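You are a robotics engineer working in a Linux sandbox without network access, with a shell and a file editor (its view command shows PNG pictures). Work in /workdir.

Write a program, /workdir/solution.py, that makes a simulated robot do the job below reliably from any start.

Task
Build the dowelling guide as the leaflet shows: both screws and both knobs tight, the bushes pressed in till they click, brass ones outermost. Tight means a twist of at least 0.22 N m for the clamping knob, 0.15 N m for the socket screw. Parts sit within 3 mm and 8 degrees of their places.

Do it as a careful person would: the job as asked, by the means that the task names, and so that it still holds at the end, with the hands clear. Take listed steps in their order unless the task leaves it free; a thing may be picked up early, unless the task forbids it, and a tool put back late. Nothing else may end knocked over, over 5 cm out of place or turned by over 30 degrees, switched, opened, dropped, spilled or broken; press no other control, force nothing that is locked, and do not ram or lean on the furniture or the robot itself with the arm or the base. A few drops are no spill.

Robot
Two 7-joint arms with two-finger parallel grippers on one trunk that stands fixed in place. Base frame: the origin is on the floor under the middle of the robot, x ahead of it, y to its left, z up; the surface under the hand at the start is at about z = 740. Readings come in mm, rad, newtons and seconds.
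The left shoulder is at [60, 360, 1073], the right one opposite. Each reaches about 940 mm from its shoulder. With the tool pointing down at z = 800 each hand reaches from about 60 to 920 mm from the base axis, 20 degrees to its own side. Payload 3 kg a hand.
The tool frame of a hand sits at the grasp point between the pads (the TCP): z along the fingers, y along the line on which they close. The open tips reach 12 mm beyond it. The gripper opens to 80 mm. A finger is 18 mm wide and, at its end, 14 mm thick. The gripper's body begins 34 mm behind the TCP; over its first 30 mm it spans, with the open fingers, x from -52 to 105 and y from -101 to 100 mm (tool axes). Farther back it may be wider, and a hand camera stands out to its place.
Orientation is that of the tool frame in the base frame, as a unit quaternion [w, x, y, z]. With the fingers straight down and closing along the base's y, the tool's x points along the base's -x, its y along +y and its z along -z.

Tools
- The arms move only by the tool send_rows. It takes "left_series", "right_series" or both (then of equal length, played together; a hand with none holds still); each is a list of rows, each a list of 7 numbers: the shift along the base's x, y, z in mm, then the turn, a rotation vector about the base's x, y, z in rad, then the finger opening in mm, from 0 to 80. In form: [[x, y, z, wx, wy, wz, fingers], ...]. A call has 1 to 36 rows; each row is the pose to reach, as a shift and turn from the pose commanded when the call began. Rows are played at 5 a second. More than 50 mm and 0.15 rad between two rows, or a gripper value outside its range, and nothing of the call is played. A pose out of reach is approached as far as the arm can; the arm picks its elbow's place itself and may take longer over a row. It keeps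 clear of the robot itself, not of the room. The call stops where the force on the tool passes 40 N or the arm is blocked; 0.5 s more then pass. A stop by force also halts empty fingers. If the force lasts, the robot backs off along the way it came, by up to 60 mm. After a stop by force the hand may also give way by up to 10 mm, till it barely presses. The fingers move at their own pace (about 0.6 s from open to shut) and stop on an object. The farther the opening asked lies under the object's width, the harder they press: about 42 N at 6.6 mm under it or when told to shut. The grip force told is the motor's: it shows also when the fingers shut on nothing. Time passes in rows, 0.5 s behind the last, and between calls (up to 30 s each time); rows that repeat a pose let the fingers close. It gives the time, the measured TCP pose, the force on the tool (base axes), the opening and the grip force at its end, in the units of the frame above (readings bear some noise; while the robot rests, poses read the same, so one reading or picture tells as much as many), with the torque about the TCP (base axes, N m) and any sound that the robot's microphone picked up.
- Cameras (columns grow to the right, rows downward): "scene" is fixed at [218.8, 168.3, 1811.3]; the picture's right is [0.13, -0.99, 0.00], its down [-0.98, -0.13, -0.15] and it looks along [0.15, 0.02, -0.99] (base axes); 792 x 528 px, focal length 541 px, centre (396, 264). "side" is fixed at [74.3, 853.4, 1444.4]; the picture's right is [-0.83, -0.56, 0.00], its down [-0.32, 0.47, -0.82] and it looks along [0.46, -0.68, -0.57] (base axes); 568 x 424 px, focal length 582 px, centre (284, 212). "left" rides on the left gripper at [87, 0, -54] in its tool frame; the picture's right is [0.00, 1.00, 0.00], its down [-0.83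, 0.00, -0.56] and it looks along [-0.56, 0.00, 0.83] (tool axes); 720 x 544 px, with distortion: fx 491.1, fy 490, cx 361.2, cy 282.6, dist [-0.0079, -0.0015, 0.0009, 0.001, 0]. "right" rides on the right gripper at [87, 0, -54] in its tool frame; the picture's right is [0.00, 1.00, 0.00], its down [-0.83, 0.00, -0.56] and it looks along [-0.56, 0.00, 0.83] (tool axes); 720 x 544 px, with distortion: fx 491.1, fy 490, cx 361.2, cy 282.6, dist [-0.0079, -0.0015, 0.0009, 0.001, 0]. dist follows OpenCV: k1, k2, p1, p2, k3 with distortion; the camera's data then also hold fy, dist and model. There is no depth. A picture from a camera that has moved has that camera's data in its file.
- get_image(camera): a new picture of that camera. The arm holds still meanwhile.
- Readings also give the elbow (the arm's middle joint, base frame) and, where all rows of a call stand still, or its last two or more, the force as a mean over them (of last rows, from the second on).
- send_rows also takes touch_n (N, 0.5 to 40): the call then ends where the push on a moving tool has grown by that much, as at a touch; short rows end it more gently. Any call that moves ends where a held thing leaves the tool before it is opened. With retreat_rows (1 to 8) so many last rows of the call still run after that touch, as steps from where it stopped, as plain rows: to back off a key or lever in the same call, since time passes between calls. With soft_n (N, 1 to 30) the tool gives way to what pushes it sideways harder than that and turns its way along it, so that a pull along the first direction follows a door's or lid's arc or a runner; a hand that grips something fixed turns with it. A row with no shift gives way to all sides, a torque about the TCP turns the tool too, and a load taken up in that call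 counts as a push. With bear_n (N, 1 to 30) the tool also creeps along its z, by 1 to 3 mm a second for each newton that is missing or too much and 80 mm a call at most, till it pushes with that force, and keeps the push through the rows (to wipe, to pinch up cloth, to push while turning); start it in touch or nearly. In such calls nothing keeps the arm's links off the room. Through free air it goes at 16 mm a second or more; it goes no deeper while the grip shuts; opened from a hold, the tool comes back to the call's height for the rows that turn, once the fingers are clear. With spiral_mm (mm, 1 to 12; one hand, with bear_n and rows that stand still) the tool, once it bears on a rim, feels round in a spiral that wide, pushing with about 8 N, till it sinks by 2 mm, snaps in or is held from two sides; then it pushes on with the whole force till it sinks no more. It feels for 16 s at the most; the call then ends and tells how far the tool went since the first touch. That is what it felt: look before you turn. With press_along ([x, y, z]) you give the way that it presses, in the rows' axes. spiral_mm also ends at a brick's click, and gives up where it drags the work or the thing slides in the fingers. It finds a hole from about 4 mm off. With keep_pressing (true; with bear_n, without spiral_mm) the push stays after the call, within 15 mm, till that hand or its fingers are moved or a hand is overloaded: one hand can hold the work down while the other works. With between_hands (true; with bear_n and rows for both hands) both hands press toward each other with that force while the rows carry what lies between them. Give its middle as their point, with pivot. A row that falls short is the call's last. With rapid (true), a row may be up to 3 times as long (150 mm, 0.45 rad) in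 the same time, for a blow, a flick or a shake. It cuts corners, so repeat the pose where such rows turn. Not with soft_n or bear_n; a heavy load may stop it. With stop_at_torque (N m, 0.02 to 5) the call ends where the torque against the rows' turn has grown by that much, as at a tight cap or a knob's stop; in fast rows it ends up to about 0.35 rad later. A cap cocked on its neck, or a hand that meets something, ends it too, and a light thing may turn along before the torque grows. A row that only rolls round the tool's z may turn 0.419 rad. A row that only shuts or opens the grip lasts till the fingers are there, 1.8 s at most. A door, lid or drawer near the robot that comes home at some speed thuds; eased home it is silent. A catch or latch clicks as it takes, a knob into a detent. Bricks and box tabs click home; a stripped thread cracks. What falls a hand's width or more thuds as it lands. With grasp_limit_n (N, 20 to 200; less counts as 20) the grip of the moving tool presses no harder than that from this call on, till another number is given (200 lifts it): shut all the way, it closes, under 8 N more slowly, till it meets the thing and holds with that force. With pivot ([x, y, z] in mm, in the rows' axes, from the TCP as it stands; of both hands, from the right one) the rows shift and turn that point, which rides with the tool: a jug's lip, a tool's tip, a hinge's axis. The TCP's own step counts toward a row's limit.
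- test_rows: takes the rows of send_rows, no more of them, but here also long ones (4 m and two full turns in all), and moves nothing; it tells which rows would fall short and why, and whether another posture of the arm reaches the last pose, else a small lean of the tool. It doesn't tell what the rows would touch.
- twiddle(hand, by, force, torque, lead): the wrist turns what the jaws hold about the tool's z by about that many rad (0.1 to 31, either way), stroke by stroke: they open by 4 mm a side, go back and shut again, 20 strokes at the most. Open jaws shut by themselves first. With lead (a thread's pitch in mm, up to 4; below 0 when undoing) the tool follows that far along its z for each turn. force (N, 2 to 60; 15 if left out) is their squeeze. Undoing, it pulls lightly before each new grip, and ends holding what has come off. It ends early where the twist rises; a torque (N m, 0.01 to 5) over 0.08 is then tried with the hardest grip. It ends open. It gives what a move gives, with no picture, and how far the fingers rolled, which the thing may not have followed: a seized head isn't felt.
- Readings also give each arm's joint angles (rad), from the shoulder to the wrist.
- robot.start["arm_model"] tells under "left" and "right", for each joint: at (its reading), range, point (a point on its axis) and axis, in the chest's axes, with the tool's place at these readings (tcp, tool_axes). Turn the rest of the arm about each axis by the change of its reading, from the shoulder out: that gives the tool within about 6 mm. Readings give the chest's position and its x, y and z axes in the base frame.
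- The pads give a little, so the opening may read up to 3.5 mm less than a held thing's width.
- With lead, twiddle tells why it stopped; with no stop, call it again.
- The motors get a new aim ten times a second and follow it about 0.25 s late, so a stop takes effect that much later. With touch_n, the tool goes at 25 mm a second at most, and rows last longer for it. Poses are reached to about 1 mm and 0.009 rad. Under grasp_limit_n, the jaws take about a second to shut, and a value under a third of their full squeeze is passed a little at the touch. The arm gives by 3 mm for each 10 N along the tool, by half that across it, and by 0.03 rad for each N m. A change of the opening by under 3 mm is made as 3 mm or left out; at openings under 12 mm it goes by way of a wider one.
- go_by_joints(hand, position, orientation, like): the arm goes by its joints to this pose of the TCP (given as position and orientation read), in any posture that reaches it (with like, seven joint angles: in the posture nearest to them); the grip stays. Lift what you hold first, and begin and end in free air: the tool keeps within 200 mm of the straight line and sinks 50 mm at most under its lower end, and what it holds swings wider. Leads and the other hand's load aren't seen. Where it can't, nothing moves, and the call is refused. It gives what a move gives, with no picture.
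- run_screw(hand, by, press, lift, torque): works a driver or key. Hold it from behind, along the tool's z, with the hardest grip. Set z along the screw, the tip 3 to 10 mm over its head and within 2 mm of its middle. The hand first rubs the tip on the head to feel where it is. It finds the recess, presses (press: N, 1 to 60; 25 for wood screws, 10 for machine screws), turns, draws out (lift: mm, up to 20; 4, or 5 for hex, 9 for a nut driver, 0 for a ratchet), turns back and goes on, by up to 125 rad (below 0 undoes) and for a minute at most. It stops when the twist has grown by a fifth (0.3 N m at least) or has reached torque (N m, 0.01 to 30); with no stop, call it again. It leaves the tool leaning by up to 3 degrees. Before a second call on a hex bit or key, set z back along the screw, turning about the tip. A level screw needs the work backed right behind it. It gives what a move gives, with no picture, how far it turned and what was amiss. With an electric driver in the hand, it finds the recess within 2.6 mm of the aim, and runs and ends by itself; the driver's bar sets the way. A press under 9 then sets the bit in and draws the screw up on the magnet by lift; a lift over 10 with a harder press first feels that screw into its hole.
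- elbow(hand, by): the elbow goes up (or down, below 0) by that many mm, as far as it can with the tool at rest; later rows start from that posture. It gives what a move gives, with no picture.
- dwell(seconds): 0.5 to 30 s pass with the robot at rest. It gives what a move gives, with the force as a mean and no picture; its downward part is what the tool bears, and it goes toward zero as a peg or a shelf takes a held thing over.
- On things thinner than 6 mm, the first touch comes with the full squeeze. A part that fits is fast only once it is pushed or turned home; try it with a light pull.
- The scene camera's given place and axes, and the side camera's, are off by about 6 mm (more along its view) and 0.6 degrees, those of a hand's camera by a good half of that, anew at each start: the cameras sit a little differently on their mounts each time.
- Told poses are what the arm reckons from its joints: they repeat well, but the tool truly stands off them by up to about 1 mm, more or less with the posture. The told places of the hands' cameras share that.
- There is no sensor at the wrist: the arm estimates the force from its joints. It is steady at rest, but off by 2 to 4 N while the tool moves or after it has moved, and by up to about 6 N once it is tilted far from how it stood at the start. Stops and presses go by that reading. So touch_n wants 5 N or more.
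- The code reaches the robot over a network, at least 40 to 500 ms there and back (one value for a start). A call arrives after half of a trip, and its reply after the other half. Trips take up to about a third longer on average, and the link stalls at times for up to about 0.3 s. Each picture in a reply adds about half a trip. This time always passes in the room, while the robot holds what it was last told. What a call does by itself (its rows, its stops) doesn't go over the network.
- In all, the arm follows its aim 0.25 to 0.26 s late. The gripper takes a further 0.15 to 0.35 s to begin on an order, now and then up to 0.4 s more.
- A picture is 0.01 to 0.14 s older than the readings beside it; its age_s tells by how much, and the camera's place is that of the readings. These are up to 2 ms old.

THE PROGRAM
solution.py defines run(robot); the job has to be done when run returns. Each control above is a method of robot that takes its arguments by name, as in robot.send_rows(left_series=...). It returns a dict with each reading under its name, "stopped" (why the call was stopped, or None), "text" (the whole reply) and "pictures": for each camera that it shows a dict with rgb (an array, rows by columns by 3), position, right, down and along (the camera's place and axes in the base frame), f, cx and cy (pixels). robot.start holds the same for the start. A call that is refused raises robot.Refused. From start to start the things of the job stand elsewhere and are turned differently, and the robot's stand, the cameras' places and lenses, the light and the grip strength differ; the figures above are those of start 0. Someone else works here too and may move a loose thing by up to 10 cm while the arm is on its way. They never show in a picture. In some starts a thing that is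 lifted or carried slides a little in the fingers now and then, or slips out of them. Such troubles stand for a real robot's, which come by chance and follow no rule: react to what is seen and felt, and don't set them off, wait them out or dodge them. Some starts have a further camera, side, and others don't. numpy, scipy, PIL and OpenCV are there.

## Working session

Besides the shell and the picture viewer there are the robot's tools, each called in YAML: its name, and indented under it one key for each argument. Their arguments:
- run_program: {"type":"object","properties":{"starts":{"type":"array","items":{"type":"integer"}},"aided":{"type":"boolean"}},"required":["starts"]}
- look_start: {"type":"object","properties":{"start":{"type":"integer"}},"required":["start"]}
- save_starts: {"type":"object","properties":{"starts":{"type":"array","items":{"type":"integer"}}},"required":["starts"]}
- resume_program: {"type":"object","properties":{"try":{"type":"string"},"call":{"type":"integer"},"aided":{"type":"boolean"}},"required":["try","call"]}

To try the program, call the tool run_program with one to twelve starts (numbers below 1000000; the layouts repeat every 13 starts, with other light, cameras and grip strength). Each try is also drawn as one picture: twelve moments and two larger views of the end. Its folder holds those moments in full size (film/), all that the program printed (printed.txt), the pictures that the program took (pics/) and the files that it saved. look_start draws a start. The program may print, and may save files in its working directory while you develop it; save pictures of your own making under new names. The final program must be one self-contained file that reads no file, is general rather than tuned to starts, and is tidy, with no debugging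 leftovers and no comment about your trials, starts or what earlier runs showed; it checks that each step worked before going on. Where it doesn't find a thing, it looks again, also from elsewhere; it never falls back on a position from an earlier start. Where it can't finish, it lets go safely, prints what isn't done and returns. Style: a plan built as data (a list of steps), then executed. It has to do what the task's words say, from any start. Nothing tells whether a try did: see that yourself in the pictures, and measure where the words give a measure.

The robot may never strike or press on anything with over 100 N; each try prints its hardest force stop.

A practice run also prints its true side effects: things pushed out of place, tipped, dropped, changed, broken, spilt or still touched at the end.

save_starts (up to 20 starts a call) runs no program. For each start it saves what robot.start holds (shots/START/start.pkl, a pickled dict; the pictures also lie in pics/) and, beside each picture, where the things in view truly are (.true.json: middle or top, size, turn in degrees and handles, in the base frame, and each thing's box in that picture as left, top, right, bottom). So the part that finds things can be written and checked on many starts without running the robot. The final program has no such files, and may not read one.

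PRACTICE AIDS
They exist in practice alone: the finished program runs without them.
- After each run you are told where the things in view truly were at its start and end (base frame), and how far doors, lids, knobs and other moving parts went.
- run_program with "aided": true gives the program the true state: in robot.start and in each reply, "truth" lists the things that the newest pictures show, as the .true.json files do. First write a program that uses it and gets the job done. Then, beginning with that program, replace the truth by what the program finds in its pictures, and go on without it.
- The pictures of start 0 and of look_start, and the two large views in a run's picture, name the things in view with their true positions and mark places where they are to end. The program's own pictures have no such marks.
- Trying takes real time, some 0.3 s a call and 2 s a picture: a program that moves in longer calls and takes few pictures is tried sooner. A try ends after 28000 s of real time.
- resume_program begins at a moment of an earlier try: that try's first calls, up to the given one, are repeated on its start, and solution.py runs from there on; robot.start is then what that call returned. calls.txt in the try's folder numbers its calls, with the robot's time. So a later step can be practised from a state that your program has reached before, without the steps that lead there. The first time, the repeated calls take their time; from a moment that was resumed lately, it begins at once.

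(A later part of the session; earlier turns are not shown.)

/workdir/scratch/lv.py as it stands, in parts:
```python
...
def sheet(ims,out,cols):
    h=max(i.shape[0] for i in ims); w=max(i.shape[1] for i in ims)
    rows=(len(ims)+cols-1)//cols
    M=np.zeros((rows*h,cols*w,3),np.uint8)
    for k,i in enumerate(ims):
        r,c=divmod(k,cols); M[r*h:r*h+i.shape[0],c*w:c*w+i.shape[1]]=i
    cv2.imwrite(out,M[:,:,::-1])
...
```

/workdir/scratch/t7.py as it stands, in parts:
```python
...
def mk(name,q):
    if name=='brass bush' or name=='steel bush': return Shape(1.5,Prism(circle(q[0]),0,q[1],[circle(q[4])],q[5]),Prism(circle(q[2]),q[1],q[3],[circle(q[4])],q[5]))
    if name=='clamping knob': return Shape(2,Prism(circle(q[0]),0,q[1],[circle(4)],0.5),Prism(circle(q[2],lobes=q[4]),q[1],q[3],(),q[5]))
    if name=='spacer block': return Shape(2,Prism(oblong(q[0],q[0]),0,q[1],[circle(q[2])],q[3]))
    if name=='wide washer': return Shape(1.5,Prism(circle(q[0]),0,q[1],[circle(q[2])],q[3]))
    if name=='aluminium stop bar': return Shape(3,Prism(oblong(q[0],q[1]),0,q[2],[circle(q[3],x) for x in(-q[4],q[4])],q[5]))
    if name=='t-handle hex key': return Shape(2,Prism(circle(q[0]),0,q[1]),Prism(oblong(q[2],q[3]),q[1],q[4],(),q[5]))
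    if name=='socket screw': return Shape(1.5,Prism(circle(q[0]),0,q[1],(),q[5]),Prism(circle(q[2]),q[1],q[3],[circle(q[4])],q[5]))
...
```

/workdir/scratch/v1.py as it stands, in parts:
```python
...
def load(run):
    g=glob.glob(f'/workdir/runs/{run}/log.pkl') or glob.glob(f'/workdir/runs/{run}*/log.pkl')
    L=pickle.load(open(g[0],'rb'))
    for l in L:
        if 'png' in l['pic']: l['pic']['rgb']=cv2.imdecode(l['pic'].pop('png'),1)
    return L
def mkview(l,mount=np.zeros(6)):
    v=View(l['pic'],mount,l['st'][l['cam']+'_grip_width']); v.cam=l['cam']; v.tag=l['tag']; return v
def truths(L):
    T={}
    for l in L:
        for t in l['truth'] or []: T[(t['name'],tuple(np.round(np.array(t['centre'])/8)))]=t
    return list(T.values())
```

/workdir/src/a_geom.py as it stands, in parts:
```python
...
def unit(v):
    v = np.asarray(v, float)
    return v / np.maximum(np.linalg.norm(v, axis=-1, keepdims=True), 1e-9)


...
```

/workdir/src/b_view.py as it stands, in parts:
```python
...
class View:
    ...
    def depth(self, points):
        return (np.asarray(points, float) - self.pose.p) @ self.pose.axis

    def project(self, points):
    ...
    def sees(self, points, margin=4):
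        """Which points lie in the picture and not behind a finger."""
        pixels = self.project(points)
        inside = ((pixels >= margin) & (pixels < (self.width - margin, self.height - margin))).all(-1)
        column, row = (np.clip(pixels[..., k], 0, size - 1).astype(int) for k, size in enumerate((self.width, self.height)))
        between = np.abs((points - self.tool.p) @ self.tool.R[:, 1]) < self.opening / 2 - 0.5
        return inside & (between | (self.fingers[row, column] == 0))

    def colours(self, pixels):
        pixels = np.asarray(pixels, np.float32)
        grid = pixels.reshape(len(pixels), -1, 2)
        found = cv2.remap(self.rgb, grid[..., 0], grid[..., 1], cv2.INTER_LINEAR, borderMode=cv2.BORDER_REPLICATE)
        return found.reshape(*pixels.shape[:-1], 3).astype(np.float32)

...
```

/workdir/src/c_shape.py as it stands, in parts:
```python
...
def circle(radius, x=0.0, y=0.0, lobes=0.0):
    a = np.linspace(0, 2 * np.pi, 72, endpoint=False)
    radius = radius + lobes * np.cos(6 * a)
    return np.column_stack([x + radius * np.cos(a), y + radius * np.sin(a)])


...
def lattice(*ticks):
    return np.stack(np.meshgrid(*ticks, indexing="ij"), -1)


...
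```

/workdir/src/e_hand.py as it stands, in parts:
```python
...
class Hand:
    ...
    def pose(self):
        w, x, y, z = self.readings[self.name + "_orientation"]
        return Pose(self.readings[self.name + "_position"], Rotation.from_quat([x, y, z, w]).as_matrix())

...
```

```bash
cd /workdir/scratch; cat t3.py t4.py t5.py lv.py; cat x8.py x9.py; ls ../runs/016_start0 ../runs/016_start0/pics | head -50; head -c 3000 ../runs/016_start0/printed.txt
```

```text
exec(open('/workdir/scratch/v1.py').read())
plate=Shape([Prism(oblong(208,40),0,10,[circle(7.1,x) for x in(-54,-18,18,54)]+[circle(4.3,x) for x in (-86,86)])],3)
def blue(c): return (c[...,2]>1.5*c[...,0]+10)&(c[...,2]>1.15*c[...,1])
def rough(v,c):
    gx,gy=np.meshgrid(np.arange(-140,140,1.),np.arange(-140,140,1.),indexing='ij'); P=np.stack([gx+c[0],gy+c[1],gx*0+762],-1)
    m=cv2.morphologyEx((blue(v.colours(v.project(P)))&v.sees(P)).astype(np.uint8),cv2.MORPH_CLOSE,np.ones((5,5)))
    n,lab,st,cen=cv2.connectedComponentsWithStats(m); k=1+st[1:,4].argmax()
    (x,y),(a,b),ang=cv2.minAreaRect(P[lab==k][:,:2].astype(np.float32))
    return Pose([x,y,752],turn(Z,ang+(90 if b>a else 0)))
out={}
for k in range(13):
    if k==4: continue
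    L=load(runof(k)); c={0:(382,115),1:(432,65),2:(482,-85),3:(382,115),5:(432,65),6:(432,-35),7:(432,65),8:(482,-85),9:(482,-35),10:(432,15),11:(382,65),12:(482,-85)}[k]
    for h in ('left','right'):
        t=time.time()
        V=[mkview(l) for l in L if l['cam']==h and l['tag'] in('calib',)]
        p=rough(V[1],c)
        # each view alone, then solve
        own=[fit(plate,p,[v],(8,8,8,3,3,3),(24,16,10,6,4,2)) for v in V]
        a0=[round(agreement(plate,o,[v]),2) for o,v in zip(own,V)]
        p=fit(plate,p,V,(20,20,0.1,0.01,0.01,5),(28,20,14,10,6,4,3,2,2,2),calibrate=True)
        m=V[0].mount
        W=[mkview(l,m) for l in L if l['cam']==h and l['tag'] in('first','near')]
        p=fit(plate,p,V+W,(20,20,0.1,0.01,0.01,5),(8,6,4,3,2,2,2),calibrate=True); m=V[0].mount
        a=[round(agreement(plate,p,[v]),2) for v in V]
        a0=np.round([fit(plate,p,[v],(2,2,.01,.01,.01,1),(2,2)).p[:2]-p.p[:2] for v in V+W],1).tolist()
        print(k,h[0],p.p-np.r_[c,752],round(wrap(p.yaw+90,180),2),m[:3],np.degrees(m[3:]),a0,a,[round(agreement(plate,p,[v]),2) for v in W],round(time.time()-t,1))
        out[k,h]=m
pickle.dump(out,open('scratch/mounts.pkl','wb'))
exec(open('/workdir/scratch/v1.py').read())
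M=pickle.load(open('scratch/mounts.pkl','rb'))
def cloud(a,b):
    right=unit(b.pose.p-a.pose.p)
    if right@a.pose.R[:,0]<0: return cloud(b,a)
    down=unit(np.cross(a.pose.axis,right)); R=np.column_stack([right,down,np.cross(right,down)])
    u,v=np.meshgrid(np.arange(a.width),np.arange(a.height))
    rays=np.stack([(u-a.centre[0])/a.focal[0],(v-a.centre[1])/a.focal[0],np.ones(u.shape)],-1)@R.T
    pad=176
    ims=[];ok=[]
    for w in (a,b):
        P=w.pose.p+400*rays
        g=np.log(w.colours(w.project(P))+12)
        g=g-cv2.GaussianBlur(g,(0,0),6)
        ims.append(cv2.copyMakeBorder(np.clip(128+400*g,0,255).astype(np.uint8),0,0,pad,0,cv2.BORDER_CONSTANT,value=(128,)*3)); ok.append(w.sees(P,2))
    m=cv2.StereoSGBM_create(32,128,5,P1=600,P2=2400,disp12MaxDiff=1,uniquenessRatio=12,speckleWindowSize=120,speckleRange=1,mode=cv2.STEREO_SGBM_MODE_SGBM_3WAY)
    d=m.compute(*ims)[:,pad:]/16
    good=(d>33)&ok[0]
    ub=np.round(u-d).astype(int); good&=(ub>=0)&ok[1][v,np.clip(ub,0,a.width-1)]
    depth=a.focal[0]*np.linalg.norm(b.pose.p-a.pose.p)/np.maximum(d,1)
    return a.pose.p+rays*depth[...,None],good,a
if __name__=='__main__':
  ims=[]
  for k in map(int,sys.argv[1:]):
    L=load(runof(k)); V=[mkview(l,M[k,l['cam']]) for l in L if l['tag'] in('far','near')]
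    t=time.time()
    for a,b in zip(V[::2],V[1::2]):
        P,g,a=cloud(a,b)
        h=cv2.applyColorMap(np.clip((P[...,2]-730)*3,0,255).astype(np.uint8),cv2.COLORMAP_TURBO)[...,::-1]*g[...,None]
        ims+=[cv2.resize(a.rgb,None,fx=.66,fy=.66),cv2.resize(h,None,fx=.66,fy=.66)]
    print(time.time()-t)
  sheet(ims,'scratch/m1.png',4)
__name__='x'
exec(open('/workdir/scratch/t4.py').read())
C={0:(382,115),1:(432,65),2:(482,-85),3:(382,115),5:(432,65),6:(432,-35),7:(432,65),8:(482,-85),9:(482,-35),10:(432,15),11:(382,65),12:(482,-85)}
rng=np.random.default_rng(0)
for k in C:
    L=load(runof(k)); V=[mkview(l,M[k,l['cam']]) for l in L if l['tag'] in('far','near')]
    s=f'{k}'
    for a,b in list(zip(V[::2],V[1::2]))[::2]:
        P,g,a=cloud(a,b); Q=P[g]-[C[k][0]+99,C[k][1],740]
        Q=Q[(Q[:,0]>170)&(Q[:,2]>15)]
        best=None
        for it in range(200):
            t=Q[rng.choice(len(Q),3)]; n=unit(np.cross(t[1]-t[0],t[2]-t[0])); inl=abs((Q-t[0])@n)<2
            if best is None or inl.sum()>best.sum(): best=inl
        I=Q[best]; c=np.linalg.lstsq(np.c_[np.ones(len(I)),I[:,1:]],I[:,0],rcond=None)[0]
        s+=f'  | x={c[0]:.0f}+{c[1]:.3f}y+{c[2]:.3f}z lean {np.degrees(np.arctan(c[2])):.1f} n={best.sum()} y {np.percentile(I[:,1],[1,99]).round()} z {I[:,2].max():.0f}'
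    P,g,a=cloud(V[4],V[5]); Q=P[g]-[C[k][0]+99,C[k][1],0]
    for nm,(x0,x1,y0,y1) in dict(stand=(0,80,-205,-175),caddy=(0,80,-300,-275),board=(-30,60,-150,-125),base=(-30,0,-70,-40)).items():
        m=(Q[:,0]>x0)&(Q[:,0]<x1)&(Q[:,1]>y0)&(Q[:,1]<y1); s+=f' {nm} {np.median(Q[m,2]):.1f}'
    print(s)
import pickle,sys,cv2,numpy as np
def load(run): return pickle.load(open(f'/workdir/runs/{run}/log.pkl','rb'))
def sheet(ims,out,cols):
    h=max(i.shape[0] for i in ims); w=max(i.shape[1] for i in ims)
    rows=(len(ims)+cols-1)//cols
    M=np.zeros((rows*h,cols*w,3),np.uint8)
    for k,i in enumerate(ims):
        r,c=divmod(k,cols); M[r*h:r*h+i.shape[0],c*w:c*w+i.shape[1]]=i
    cv2.imwrite(out,M[:,:,::-1])
def load(run):
    import glob
    L=pickle.load(open(glob.glob(f'/workdir/runs/{run}*/log.pkl')[0],'rb'))
    for l in L:
        if 'png' in l['pic']: l['pic']['rgb']=cv2.imdecode(l['pic'].pop('png'),1)
    return L
def leaned(direction,yaw): return swing(-Z,direction)@upright(yaw)
def run(robot):
    T0=time.time()
    robot,L,R=resumed(robot)
    def rep(H,name,p):
        H.look(); s=near(robot,name,p); b=near(robot,'base',[480,115,788])
        print('=>',s['name'],s['centre'],s['yaw'],s['tilt'],s['foot_top_z'],'base',b['centre'],b['yaw'],round(time.time()-T0))
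    try:
        L.go(Pose([420,380,980],upright(-30)),opening=50)
        R.go(Pose([420,-250,980],upright(30)),opening=34)
        robot.verbose=False
        for H in (L,R):
          for tilt in (45,70,90):
            d=np.array([0,-H.side*np.sin(np.radians(tilt)),-np.cos(np.radians(tilt))]); s=''
            for yaw in range(-210,211,30):
                ps=H.path([Pose([470,H.side*20,960],leaned(d,yaw))],45)
                r=robot.test_rows(**{H.name+'_series':H.rows(ps[:36])})
                if yaw==0 and tilt==90 or yaw==-180: print(H.name,tilt,yaw,r['text'][:400],[k for k in r if k not in('text',)])
                s+=f" {yaw}:{'.' if 'short' in r['text'] else 'OK'}"
            print(H.name,tilt,s)
        robot.verbose=True
        g=Pose([324,-6,775.5],upright(0))
        R.go(Pose([324,-6,900],g.R),g.shifted(45*Z),opening=32); R.play(R.path([g],6),touch_n=8); R.fingers(0); R.go(Pose([324,-6,900],g.R),step=30); R.look()
        robot.tag='side'
        R.go(Pose([430,60,950],DOWN),rest=1)
        Rr=turn(Z,-90)@turn(Y,-50)@DOWN
        L.go(Pose(np.array([430,60,935])-Rr@(np.array([87,0,-54])+200*np.array([-.562,0,.827])),Rr),rest=1); L.look()
        L.go(Pose([420,380,980],upright(-30)))
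        b=near(robot,'plate',[461,115,805]); print(b)
        c=np.array(b['centre'])+turn(Z,b['yaw'])@[54,0,0]
        t=Pose([c[0],c[1],810+23.5],upright(b['yaw']+180))
        R.go(t.shifted(60*Z),t.shifted(3*Z),rest=1); rep(R,'bush',t.p)
        R.play(R.path([t.shifted(-12*Z)],3),touch_n=6); rep(R,'bush',t.p)
        R.play([R.aim]*10,bear_n=15); rep(R,'bush',t.p)
        R.play([R.aim]*10,bear_n=30); rep(R,'bush',t.p)
        R.fingers(30); R.go(R.aim.shifted(15*Z)); R.fingers(0)
        R.play(R.path([Pose([t.p[0],t.p[1],810+9+12-12],t.R)],2),touch_n=38); rep(R,'bush',t.p)
        R.go(R.aim.shifted(60*Z)); rep(R,'bush',t.p)
    except Trouble as e: print(e)
    robot.save()
def leaned(direction,yaw): return swing(-Z,direction)@upright(yaw)
def run(robot):
    T0=time.time()
    robot,L,R=resumed(robot)
    def rep(H,name,p):
        H.look(); s=near(robot,name,p); b=near(robot,'base',[480,115,788])
        print('=>',s['name'],s['centre'],s['yaw'],s['tilt'],s['foot_top_z'],'base',b['centre'],b['yaw'],round(time.time()-T0))
    def raw(H,rows,**k):
        print('rows',rows[-1],len(rows)); r=H.call('send_rows',**{H.name+'_series':rows},**k); H.aim=H.pose; return r
    try:
        R.opening=30
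        raw(R,[[0,0,15,0,0,0,30]])
        raw(R,[[0,0,0,0,0,0,0]])
        raw(R,[[0,0,-2*k,0,0,0,0] for k in range(1,8)],touch_n=6)
        r=raw(R,[[0,0,0,0,0,0,0]]*6,bear_n=30); print(r['text'])
        R.call('dwell',seconds=0.5)
        raw(R,[[0,0,0,0,0,0,0]]*2)
        raw(R,[[0,0,5,0,0,0,0]]*2)
        raw(R,[[0,0,15,0,0,0,0]]*2)
        raw(R,[[0,0,15,0,0,0,0]]*2)
        R.go(Pose([400,0,920],upright(60)),opening=32)
        g=Pose([263,-12,766.5],upright(0))
        R.go(Pose([263,-12,900],g.R),g.shifted(45*Z),opening=32); R.play(R.path([g],6),touch_n=8); R.fingers(0); R.go(Pose([263,-12,900],g.R),step=30); R.look()
        # opposed
        c=np.array([450,0,960.])
        Rr=leaned(Y,0); Rl=leaned(-Y,-90)
        R.go(Pose(c-Y*14,Rr),rest=1)
        L.go(Pose(c+Y*60,Rl),opening=28,rest=1); robot.tag='take'; rep(L,'steel',c); R.look()
        L.play(L.path([Pose(c+Y*13,Rl)],8),touch_n=8); L.look(); L.fingers(0); R.fingers(32); R.go(R.aim.shifted(-50*Y)); rep(L,'steel',c); R.look()
        R.play(R.path([Pose(c-Y*14,Rr)],8),touch_n=8); R.fingers(0); L.fingers(28); L.go(L.aim.shifted(50*Y)); rep(R,'steel',c)
        L.go(Pose([420,380,980],upright(-30)))
        b=near(robot,'plate',[461,115,805]); c=np.array([452,115,805])+turn(Z,-97.5)@[18,0,0]
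        t=Pose([c[0]+2,c[1]+1,810+23.5],upright(82.5))
        R.go(t.shifted(60*Z),t.shifted(3*Z),rest=1); rep(R,'steel',t.p)
        R.play(R.path([t.shifted(-12*Z)],3),touch_n=6); rep(R,'steel',t.p)
        r=raw(R,[[0,0,0,0,0,0,0]]*3,bear_n=15,spiral_mm=4); print(r['text']); rep(R,'steel',t.p)
        raw(R,[[0,0,0,0,0,0,30]]*2)
        raw(R,[[0,0,15,0,0,0,30]]*2)
        raw(R,[[0,0,15,0,0,0,30]]*2)
        rep(R,'steel',t.p)
    except Trouble as e: print(e)
    robot.save()
../runs/016_start0:
calls.txt
film
film.png
log.pkl
pics
printed.txt
solution.py

../runs/016_start0/pics:
000_left.json
000_left.png
000_right.json
000_right.png
000_scene.json
000_scene.png
000_side.json
000_side.png
002_left.json
002_left.png
003_right.json
003_right.png
005_left.json
005_left.png
008_left.json
008_left.png
010_left.json
010_left.png
012_left.json
012_left.png
015_left.json
015_left.png
017_left.json
017_left.png
020_left.json
020_left.png
022_left.json
022_left.png
025_right.json
025_right.png
027_right.json
027_right.png
029_right.json
029_right.png
031_right.json
031_right.png
034_right.json
034_right.png
036_right.json
036_right.png
plate [380.26 108.86 762.  ] 4956 [np.int32(100), np.int32(192), np.int32(4956)]
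t 41.6 real 44.92281794548035 from 7945.027108192444
```

View /workdir/start0/pics/000_scene.png

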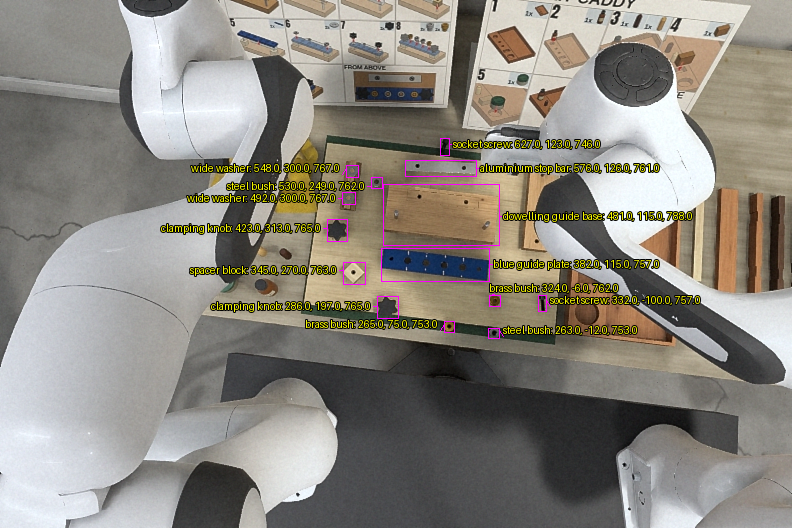

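View /workdir/start0/pics/000_side.png

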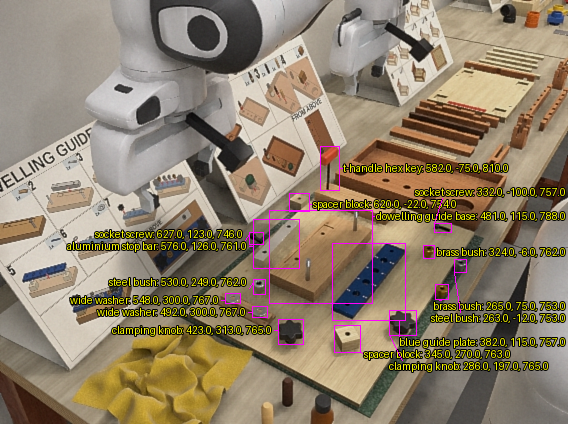

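```bash
cd /workdir; cat > scratch/t8.py <<'EOF'
exec(open('/workdir/scratch/v1.py').read())
RUN={k:(f'015_start{k}' if k in(1,2,3,10) else f'016_start{k}') for k in range(13)}
C={0:(382,115),1:(432,65),2:(482,-85),3:(382,115),4:(0,0),5:(432,65),6:(432,-35),7:(432,65),8:(482,-85),9:(482,-35),10:(432,15),11:(382,65),12:(482,-85)}
if __name__=='__main__':
  for k in range(13):
    try: L=load(RUN[k])
    except Exception as e: print(k,'none'); continue
    T=truths(L)
    s=f'{k}: '
    for t in sorted(T,key=lambda t:t['name']):
        n=t['name']
        if any(w in n for w in('bush','screw','knob','spacer','stop bar','guide base','blue')):
            c=np.array(t['centre'])-[C[k][0]+99,C[k][1],0]
            s+=f"{n.replace('socket ','').replace('clamping ','').replace('aluminium stop ','').replace('dowelling guide ','').replace(' guide plate','').replace(' block','').replace(' bush','')}({c[0]:.0f},{c[1]:.0f},{c[2]:.0f} y{t['yaw']:.0f} t{t['tilt']:.0f}) "
    print(s)
EOF
python3 scratch/t8.py; ls shots | head -30; ls runs/016_start4
```

```text
0: bar(95,11,761 y-86 t0) blue(-99,0,757 y-90 t0) brass(-216,-40,753 y-3 t0) brass(-157,-121,762 y-56 t0) knob(-58,198,765 y9 t0) knob(-195,82,765 y-164 t0) base(0,0,788 y-90 t0) screw(146,8,746 y168 t89) screw(-149,-215,757 y-105 t82) spacer(-136,155,763 y-128 t0) spacer(139,-137,754 y90 t0) steel(-218,-127,753 y12 t0) steel(49,134,762 y71 t0) 
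1: bar(139,40,752 y-92 t0) blue(-99,0,757 y-90 t0) brass(-83,-214,762 y-112 t0) brass(116,-103,762 y-90 t0) knob(-57,180,765 y-98 t0) knob(-165,-25,765 y-173 t0) base(8,-18,788 y-79 t0) screw(-236,-145,746 y-61 t90) screw(-9,-157,757 y-108 t82) spacer(-202,145,763 y40 t0) spacer(-212,-231,761 y107 t26) steel(-218,233,753 y-65 t0) steel(-248,78,750 y68 t180) 
2: bar(94,0,761 y-90 t0) blue(-99,0,757 y-90 t0) brass(-85,167,762 y37 t0) brass(22,135,762 y-112 t0) knob(-110,239,765 y-150 t0) knob(-241,-57,759 y-93 t90) base(0,0,788 y-90 t0) screw(-92,-132,757 y-173 t82) screw(-14,147,757 y61 t82) spacer(136,214,758 y-151 t23) spacer(-222,-211,754 y177 t0) steel(-156,172,762 y-16 t0) steel(-146,-110,762 y89 t0) 
3: bar(94,0,761 y-90 t0) blue(-99,0,757 y-90 t0) brass(100,115,762 y-57 t0) brass(-218,69,753 y-29 t0) knob(-116,145,765 y93 t0) knob(165,-116,755 y-103 t52) base(0,0,788 y-90 t0) screw(162,30,745 y52 t82) screw(-219,28,748 y-55 t82) spacer(-212,209,761 y65 t25) spacer(-171,-165,763 y-85 t0) steel(-216,-173,753 y126 t0) steel(-242,-105,750 y15 t180) 
4 none
5: bar(112,47,761 y-71 t0) blue(-99,0,757 y-90 t0) brass(-247,-4,750 y-109 t180) brass(142,-63,753 y-97 t0) knob(-116,234,765 y45 t0) knob(-84,-157,765 y100 t0) base(0,0,788 y-90 t0) screw(-71,-235,757 y-179 t82) screw(80,-109,757 y-11 t82) spacer(-218,123,758 y134 t23) spacer(-232,61,753 y14 t8) steel(-193,-83,762 y13 t0) steel(-71,134,762 y98 t0) 
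6: bar(94,0,761 y-90 t0) blue(-99,0,757 y-90 t0) brass(-156,205,762 y78 t0) brass(-31,-137,762 y-55 t0) knob(-216,218,756 y82 t0) knob(-219,-79,756 y-88 t0) base(0,0,788 y-90 t0) screw(9,-156,757 y179 t82) screw(87,-111,757 y92 t82) spacer(-223,138,754 y-94 t0) spacer(-106,-174,763 y33 t0) steel(-192,33,762 y79 t0) steel(-175,-8,762 y-90 t0) 
7: bar(94,0,761 y-90 t0) blue(-99,0,757 y-90 t0) brass(-112,-235,762 y133 t0) brass(-104,133,762 y-94 t0) knob(-122,222,765 y-46 t0) knob(-93,-149,765 y44 t0) base(0,0,788 y-90 t0) screw(73,-112,757 y45 t82) screw(140,-3,746 y-77 t89) spacer(-181,201,763 y83 t0) spacer(-166,-68,763 y12 t0) steel(-30,140,762 y-67 t0) steel(-201,30,762 y5 t0) 
8: bar(119,1,761 y-96 t0) blue(-99,0,757 y-90 t0) brass(-153,208,762 y-27 t0) brass(-220,-60,753 y-83 t0) knob(-51,202,765 y-89 t0) knob(-170,40,765 y-76 t0) base(0,0,788 y-90 t0) screw(70,132,757 y24 t82) screw(-129,-208,757 y98 t82) spacer(-74,141,763 y14 t0) spacer(-171,-91,763 y-175 t0) steel(74,22,762 y-103 t0) steel(-197,-217,762 y133 t0) 
9: bar(94,0,761 y-90 t0) blue(-99,0,757 y-90 t0) brass(116,98,762 y-21 t0) brass(182,-56,750 y158 t180) knob(-62,151,765 y-163 t0) knob(-170,27,765 y-41 t0) base(0,0,788 y-90 t0) screw(13,-236,757 y-124 t79) screw(-100,-208,757 y33 t82) spacer(-163,113,763 y122 t0) spacer(-172,-199,763 y-174 t0) steel(66,136,762 y150 t0) steel(-145,-134,762 y-126 t0) 
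10: 
11: bar(109,-18,761 y70 t0) blue(-99,0,757 y-90 t0) brass(88,142,762 y21 t0) brass(-219,262,749 y7 t73) knob(-135,232,765 y134 t0) knob(-176,-222,765 y-31 t0) base(0,0,788 y-90 t0) screw(84,-120,757 y-51 t82) screw(-231,-190,747 y147 t75) spacer(-229,-15,754 y-141 t8) spacer(-220,-130,758 y-62 t23) steel(32,137,762 y28 t0) steel(-98,-180,762 y-98 t0) 
12: bar(94,0,761 y-90 t0) blue(-99,0,757 y-90 t0) brass(-189,-3,762 y0 t0) brass(-151,115,762 y-21 t0) knob(-106,242,765 y-124 t0) knob(-89,-218,765 y-86 t0) base(0,0,788 y-90 t0) screw(-211,-76,753 y165 t108) screw(-145,-56,757 y-131 t82) spacer(-197,134,763 y113 t0) spacer(-173,-194,763 y-110 t0) steel(93,-98,762 y-124 t0) steel(-225,-196,753 y-103 t0) 
0
1
10
11
12
2
3
4
5
6
7
8
9
film
film.png
pics
printed.txt
solution.py
```

```bash
cd /workdir/scratch; cat t7.py | head -60; cat t6.py | head -40; cat x5.py | head -70
```

```text
exec(open('/workdir/scratch/v1.py').read())
M=pickle.load(open('scratch/mounts.pkl','rb'))
from scipy.optimize import least_squares
def mk(name,q):
    if name=='brass bush' or name=='steel bush': return Shape(1.5,Prism(circle(q[0]),0,q[1],[circle(q[4])],q[5]),Prism(circle(q[2]),q[1],q[3],[circle(q[4])],q[5]))
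    if name=='clamping knob': return Shape(2,Prism(circle(q[0]),0,q[1],[circle(4)],0.5),Prism(circle(q[2],lobes=q[4]),q[1],q[3],(),q[5]))
    if name=='spacer block': return Shape(2,Prism(oblong(q[0],q[0]),0,q[1],[circle(q[2])],q[3]))
    if name=='wide washer': return Shape(1.5,Prism(circle(q[0]),0,q[1],[circle(q[2])],q[3]))
    if name=='aluminium stop bar': return Shape(3,Prism(oblong(q[0],q[1]),0,q[2],[circle(q[3],x) for x in(-q[4],q[4])],q[5]))
    if name=='t-handle hex key': return Shape(2,Prism(circle(q[0]),0,q[1]),Prism(oblong(q[2],q[3]),q[1],q[4],(),q[5]))
    if name=='socket screw': return Shape(1.5,Prism(circle(q[0]),0,q[1],(),q[5]),Prism(circle(q[2]),q[1],q[3],[circle(q[4])],q[5]))
Q={'brass bush':[7,10,10,20,4,.8],'steel bush':[7,10,10,20,5,.8],'clamping knob':[9,13,17.7,26,2.92,1],'spacer block':[30,22,4.4,.3],'wide washer':[12,2,4.4,.3],'aluminium stop bar':[140,22,18,4.4,46,.4],'t-handle hex key':[3.2,96,56,16,112,3],'socket screw':[4,24,6.5,32,3.2,.5]}
sets={n:[] for n in Q}
def collect(L,mounts,tags=None):
    T=truths(L)
    for h in('left','right'):
        V=[mkview(l,mounts[h]) for l in L if l['cam']==h and (tags is None or l['tag'] not in tags)]
        for t in T:
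            n=t['name']
            if n in Q and (t['tilt']==0 or n=='socket screw' and t['tilt']==82 and t['centre'][2]==757):
                c=np.array(t['centre'],float); W=[v for v in V if v.sees(c[None],50)[0] and v.depth(c)<330]
                if len(W)<3: continue
                sh=mk(n,Q[n])
                if n=='socket screw':
                    ps=[Pose(c,turn(Z,t['yaw']+a)@turn(Y,82))@Pose(-sh.middle) for a in(0,90,180,270)]
                    ps=[fit(sh,p,W,(2,2,1,5,5,5)) for p in ps]; p=max(ps,key=lambda p:agreement(sh,p,W))
                else: p=fit(sh,Pose([c[0],c[1],t['foot_top_z'][0]],turn(Z,t['yaw'])),W,(2,2,.01,.01,.01,3))
                sets[n].append([p,W])
for k in (0,2,5,7,9): collect(load(runof(k)),{h:M[k,h] for h in('left','right')})
collect(load('004'),{h:M[0,h] for h in('left','right')},('g80','g40','g20','g0','hand'))
for n,q in Q.items():
    q=np.array(q,float); q0=q.copy()
    for it in range(3):
        sh=mk(n,q); rows=[];offs=[];ws=[]
        eps=0.15; shs=[mk(n,q+eps*e) for e in np.eye(len(q))]
        for S in sets[n]:
            S[0]=p=fit(sh,S[0],S[1],(2,2,.01,.01,.01,3) if n!='socket screw' else (2,2,.5,2,2,2),(2,2))
            for v in S[1]:
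                P,uv,nn=outline(sh,p,v)
                if len(P)<8: continue
                off,c=v.edges_near(uv,nn,2); J=[]
                for s2 in shs:
                    P2,uv2,n2=outline(s2,p,v); i=np.argmin(((P[:,None]-P2[None])**2).sum(-1)+3*(1-abs(nn@n2.T)),1); J.append(np.clip(((uv2[i]-uv)*nn).sum(1)/eps,-6,6))
                rows.append(np.array(J).T); offs.append(off); ws.append(np.minimum(c/.3,1)**2/(1+(off/.6)**2))
        A=np.vstack(rows);b=np.concatenate(offs);w=np.concatenate(ws)
        q+=np.linalg.solve((A.T*w)@A+30*np.eye(len(q)),(A.T*w)@b-30*(q-q0))
    print(n,len(sets[n]),q0,'->',q,np.mean([agreement(mk(n,q0),*S) for S in sets[n]]).round(3),np.mean([agreement(mk(n,q),*S) for S in sets[n]]).round(3))
exec(open('/workdir/scratch/v1.py').read())
M=pickle.load(open('scratch/mounts.pkl','rb'))
C={0:(382,115),1:(432,65),2:(482,-85),3:(382,115),5:(432,65),6:(432,-35),7:(432,65),8:(482,-85),9:(482,-35),10:(432,15),11:(382,65),12:(482,-85)}
from collections import defaultdict
S=defaultdict(list)
def feats(c):
    l=np.log(c+6); return np.stack([l[...,0]-l[...,1],l[...,1]-l[...,2],l[...,1]],-1)
for k in C:
    L=load(runof(k)); T=truths(L); c=np.r_[C[k],752.]
    for h in('left','right'):
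        V=[mkview(l,M[k,h]) for l in L if l['cam']==h]
        ring=c+np.array([(x,y,0) for x in(-45,-35,35) for y in range(-100,101,10)])
        per=[np.median(feats(v.colours(v.project(ring[v.sees(ring)]))),0) for v in V if v.sees(ring).sum()>30]
        ref=np.median(per,0); print(k,h,ref,np.std(per,0))
        def add(n,P):
            for v in V:
                ok=v.sees(P)
                if ok.sum()>len(P)/2: S[n].append(np.median(feats(v.colours(v.project(P[ok])))-ref,0))
        def ringp(p,r,z): return np.c_[circle(r,p[0],p[1])[::6],np.full(12,z)]
        for t in T:
            n=t['name']; top=t['foot_top_z'][1]; p=t['centre']
            if t['tilt']==0 and 'bush' in n: add(n,ringp(p,7.5,top)); add(n+' bore',ringp(p,1,top))
            if t['tilt']==0 and 'spacer' in n: add(n,ringp(p,10,top)); add(n+' bore',ringp(p,1,top))
            if t['tilt']==0 and 'knob' in n: add(n,ringp(p,10,top))
            if 'washer' in n and 'rest' not in n: add(n,ringp(p,8,top))
            if 'screw' in n and 'stand' not in n: add(n,ringp(p,1.5,p[2]))
            if 'bar' in n: add(n,ringp(p,6,top))
            if 'key' in n: add(n,ringp(p,4,top-3))
        b=c+(99,0,0)
        add('base',ringp(b+(-20,0,0),15,778)); add('stand',ringp(b+(60,-190,0),15,774)); add('rest',ringp(b+(39,185,0),10,762)); add('caddy',ringp(b+(-90,-350,0),15,750))
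        add('plate',ringp(c,8,762))
        for y in (-150,0,150):
            add('table',ringp(b+(160,y,0),5,740)); add('table near',ringp(b+(-240,y,0),4,740)); add('mat',ringp(b+(-215,y,0),4,743)); add('board',ringp(b+(-170,y,0),10,752)); add('board far',ringp(b+(62,y,0),6,752))
for n,s in S.items():
    s=np.array(s); print(n.ljust(22),len(s),*[np.percentile(s[:,i],[2,15,50,85,98]) for i in range(3)])
def run(robot):
    T0=time.time()
    robot=Spy(robot); rd=dict(robot.start)
    L,R=Hand(robot,rd,'left'),Hand(robot,rd,'right')
    def lower(H,t,touch=6,step=4):
        H.play(H.path([t],step),touch_n=touch)
    def pick(H,g,op,name):
        robot.tag=name
        H.go(Pose([g.p[0],g.p[1],910],g.R),g.shifted(45*Z),opening=op); H.look(); H.go(g,step=15,rest=1); H.fingers(0); H.go(Pose([g.p[0],g.p[1],910],g.R),step=30); H.look()
    def show(H,O):
        robot.tag='side'
        H.go(Pose([430,60,930],DOWN),rest=1)
        Rr=turn(Z,90*H.side)@turn(Y,-50)@DOWN
        O.go(Pose(np.array([430,60,905])-Rr@(np.array([87,0,-54])+240*np.array([-.562,0,.827])),Rr),rest=1); O.look()
        O.go(Pose([420,-H.side*330,980],upright(90*H.side)))
    def put(H,t,above,op,name):
        H.go(Pose([t.p[0],t.p[1],900],t.R),t.shifted((above+3)*Z),rest=1); H.look(); lower(H,t.shifted(-2*Z))
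        if op is None: return
        H.fingers(op); H.go(Pose([t.p[0],t.p[1],900],t.R),step=30); H.look()
        s=near(robot,name,t.p); print('=>',name,s['centre'],s['yaw'],s['tilt'],s['foot_top_z'],round(time.time()-T0))
    try:
        R.go(Pose([400,-380,1000],DOWN))
        pick(L,Pose([345,270,774],upright(-38)),44,'spacer'); put(L,Pose([461,201,800],upright(-90)),46,40,'spacer')
        pick(L,Pose([620,-22,767],upright(0)),42,'spacer'); put(L,Pose([461,29,802],upright(-90)),46,40,'spacer')
        pick(L,Pose([382,115,765],upright(-90)),54,'plate'); put(L,Pose([461,115,813],upright(-90)),24,50,'plate')
        for x,y in ((492,201),(548,29)):
            pick(L,Pose([x,300,776],upright(0)),34,'washer'); put(L,Pose([461,y,822.5],upright(-90)),12,32,'washer')
        pick(L,Pose([423,313,779],upright(9)),54,'knob'); show(L,R)
        put(L,Pose([461,201,849],upright(-30)),3,None,'knob'); L.look(); robot.things('knob')
        pick_time=time.time()
        L.call('twiddle',hand='left',by=12,force=15,torque=0.4,lead=1.25); L.aim=L.pose; L.opening=L.width; L.look(); robot.things('knob','spacer'); print(time.time()-pick_time)
    except Trouble as e: print(e)
    robot.save()
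```

```bash
cd /workdir; cat > scratch/t9.py <<'EOF'
__name__='x'
exec(open('/workdir/scratch/t8.py').read())
M=pickle.load(open('scratch/mounts.pkl','rb'))
ims=[]
for k in (10,1):
    L=load(RUN[k]); V=[mkview(l,M[k,l['cam']]) for l in L if l['tag'] in('far','near','first')]
    c=np.array([C[k][0]+99-41,C[k][1]])
    P=lattice(np.arange(300,-260,-1.)+c[0],np.arange(380,-380,-1.)+c[1],[743.])[:,:,0]
    acc=0;ws=0
    for v in V:
        w=v.sees(P)*(unit(v.pose.p-P)[...,2]**30)/v.depth(P)**6*1e15
        acc=acc+v.colours(v.project(P))*w[...,None]; ws=ws+w
    im=(acc/np.maximum(ws,1e-30)[...,None]).astype(np.uint8).copy()
    for x in range(-250,300,50):
        for y in range(-350,380,50): cv2.circle(im,(380-y,300-x),1,(255,0,0),-1)
    ims.append(im)
sheet(ims,'scratch/m1.png',2)
EOF
python3 scratch/t9.py
```

```text
(no output)
```

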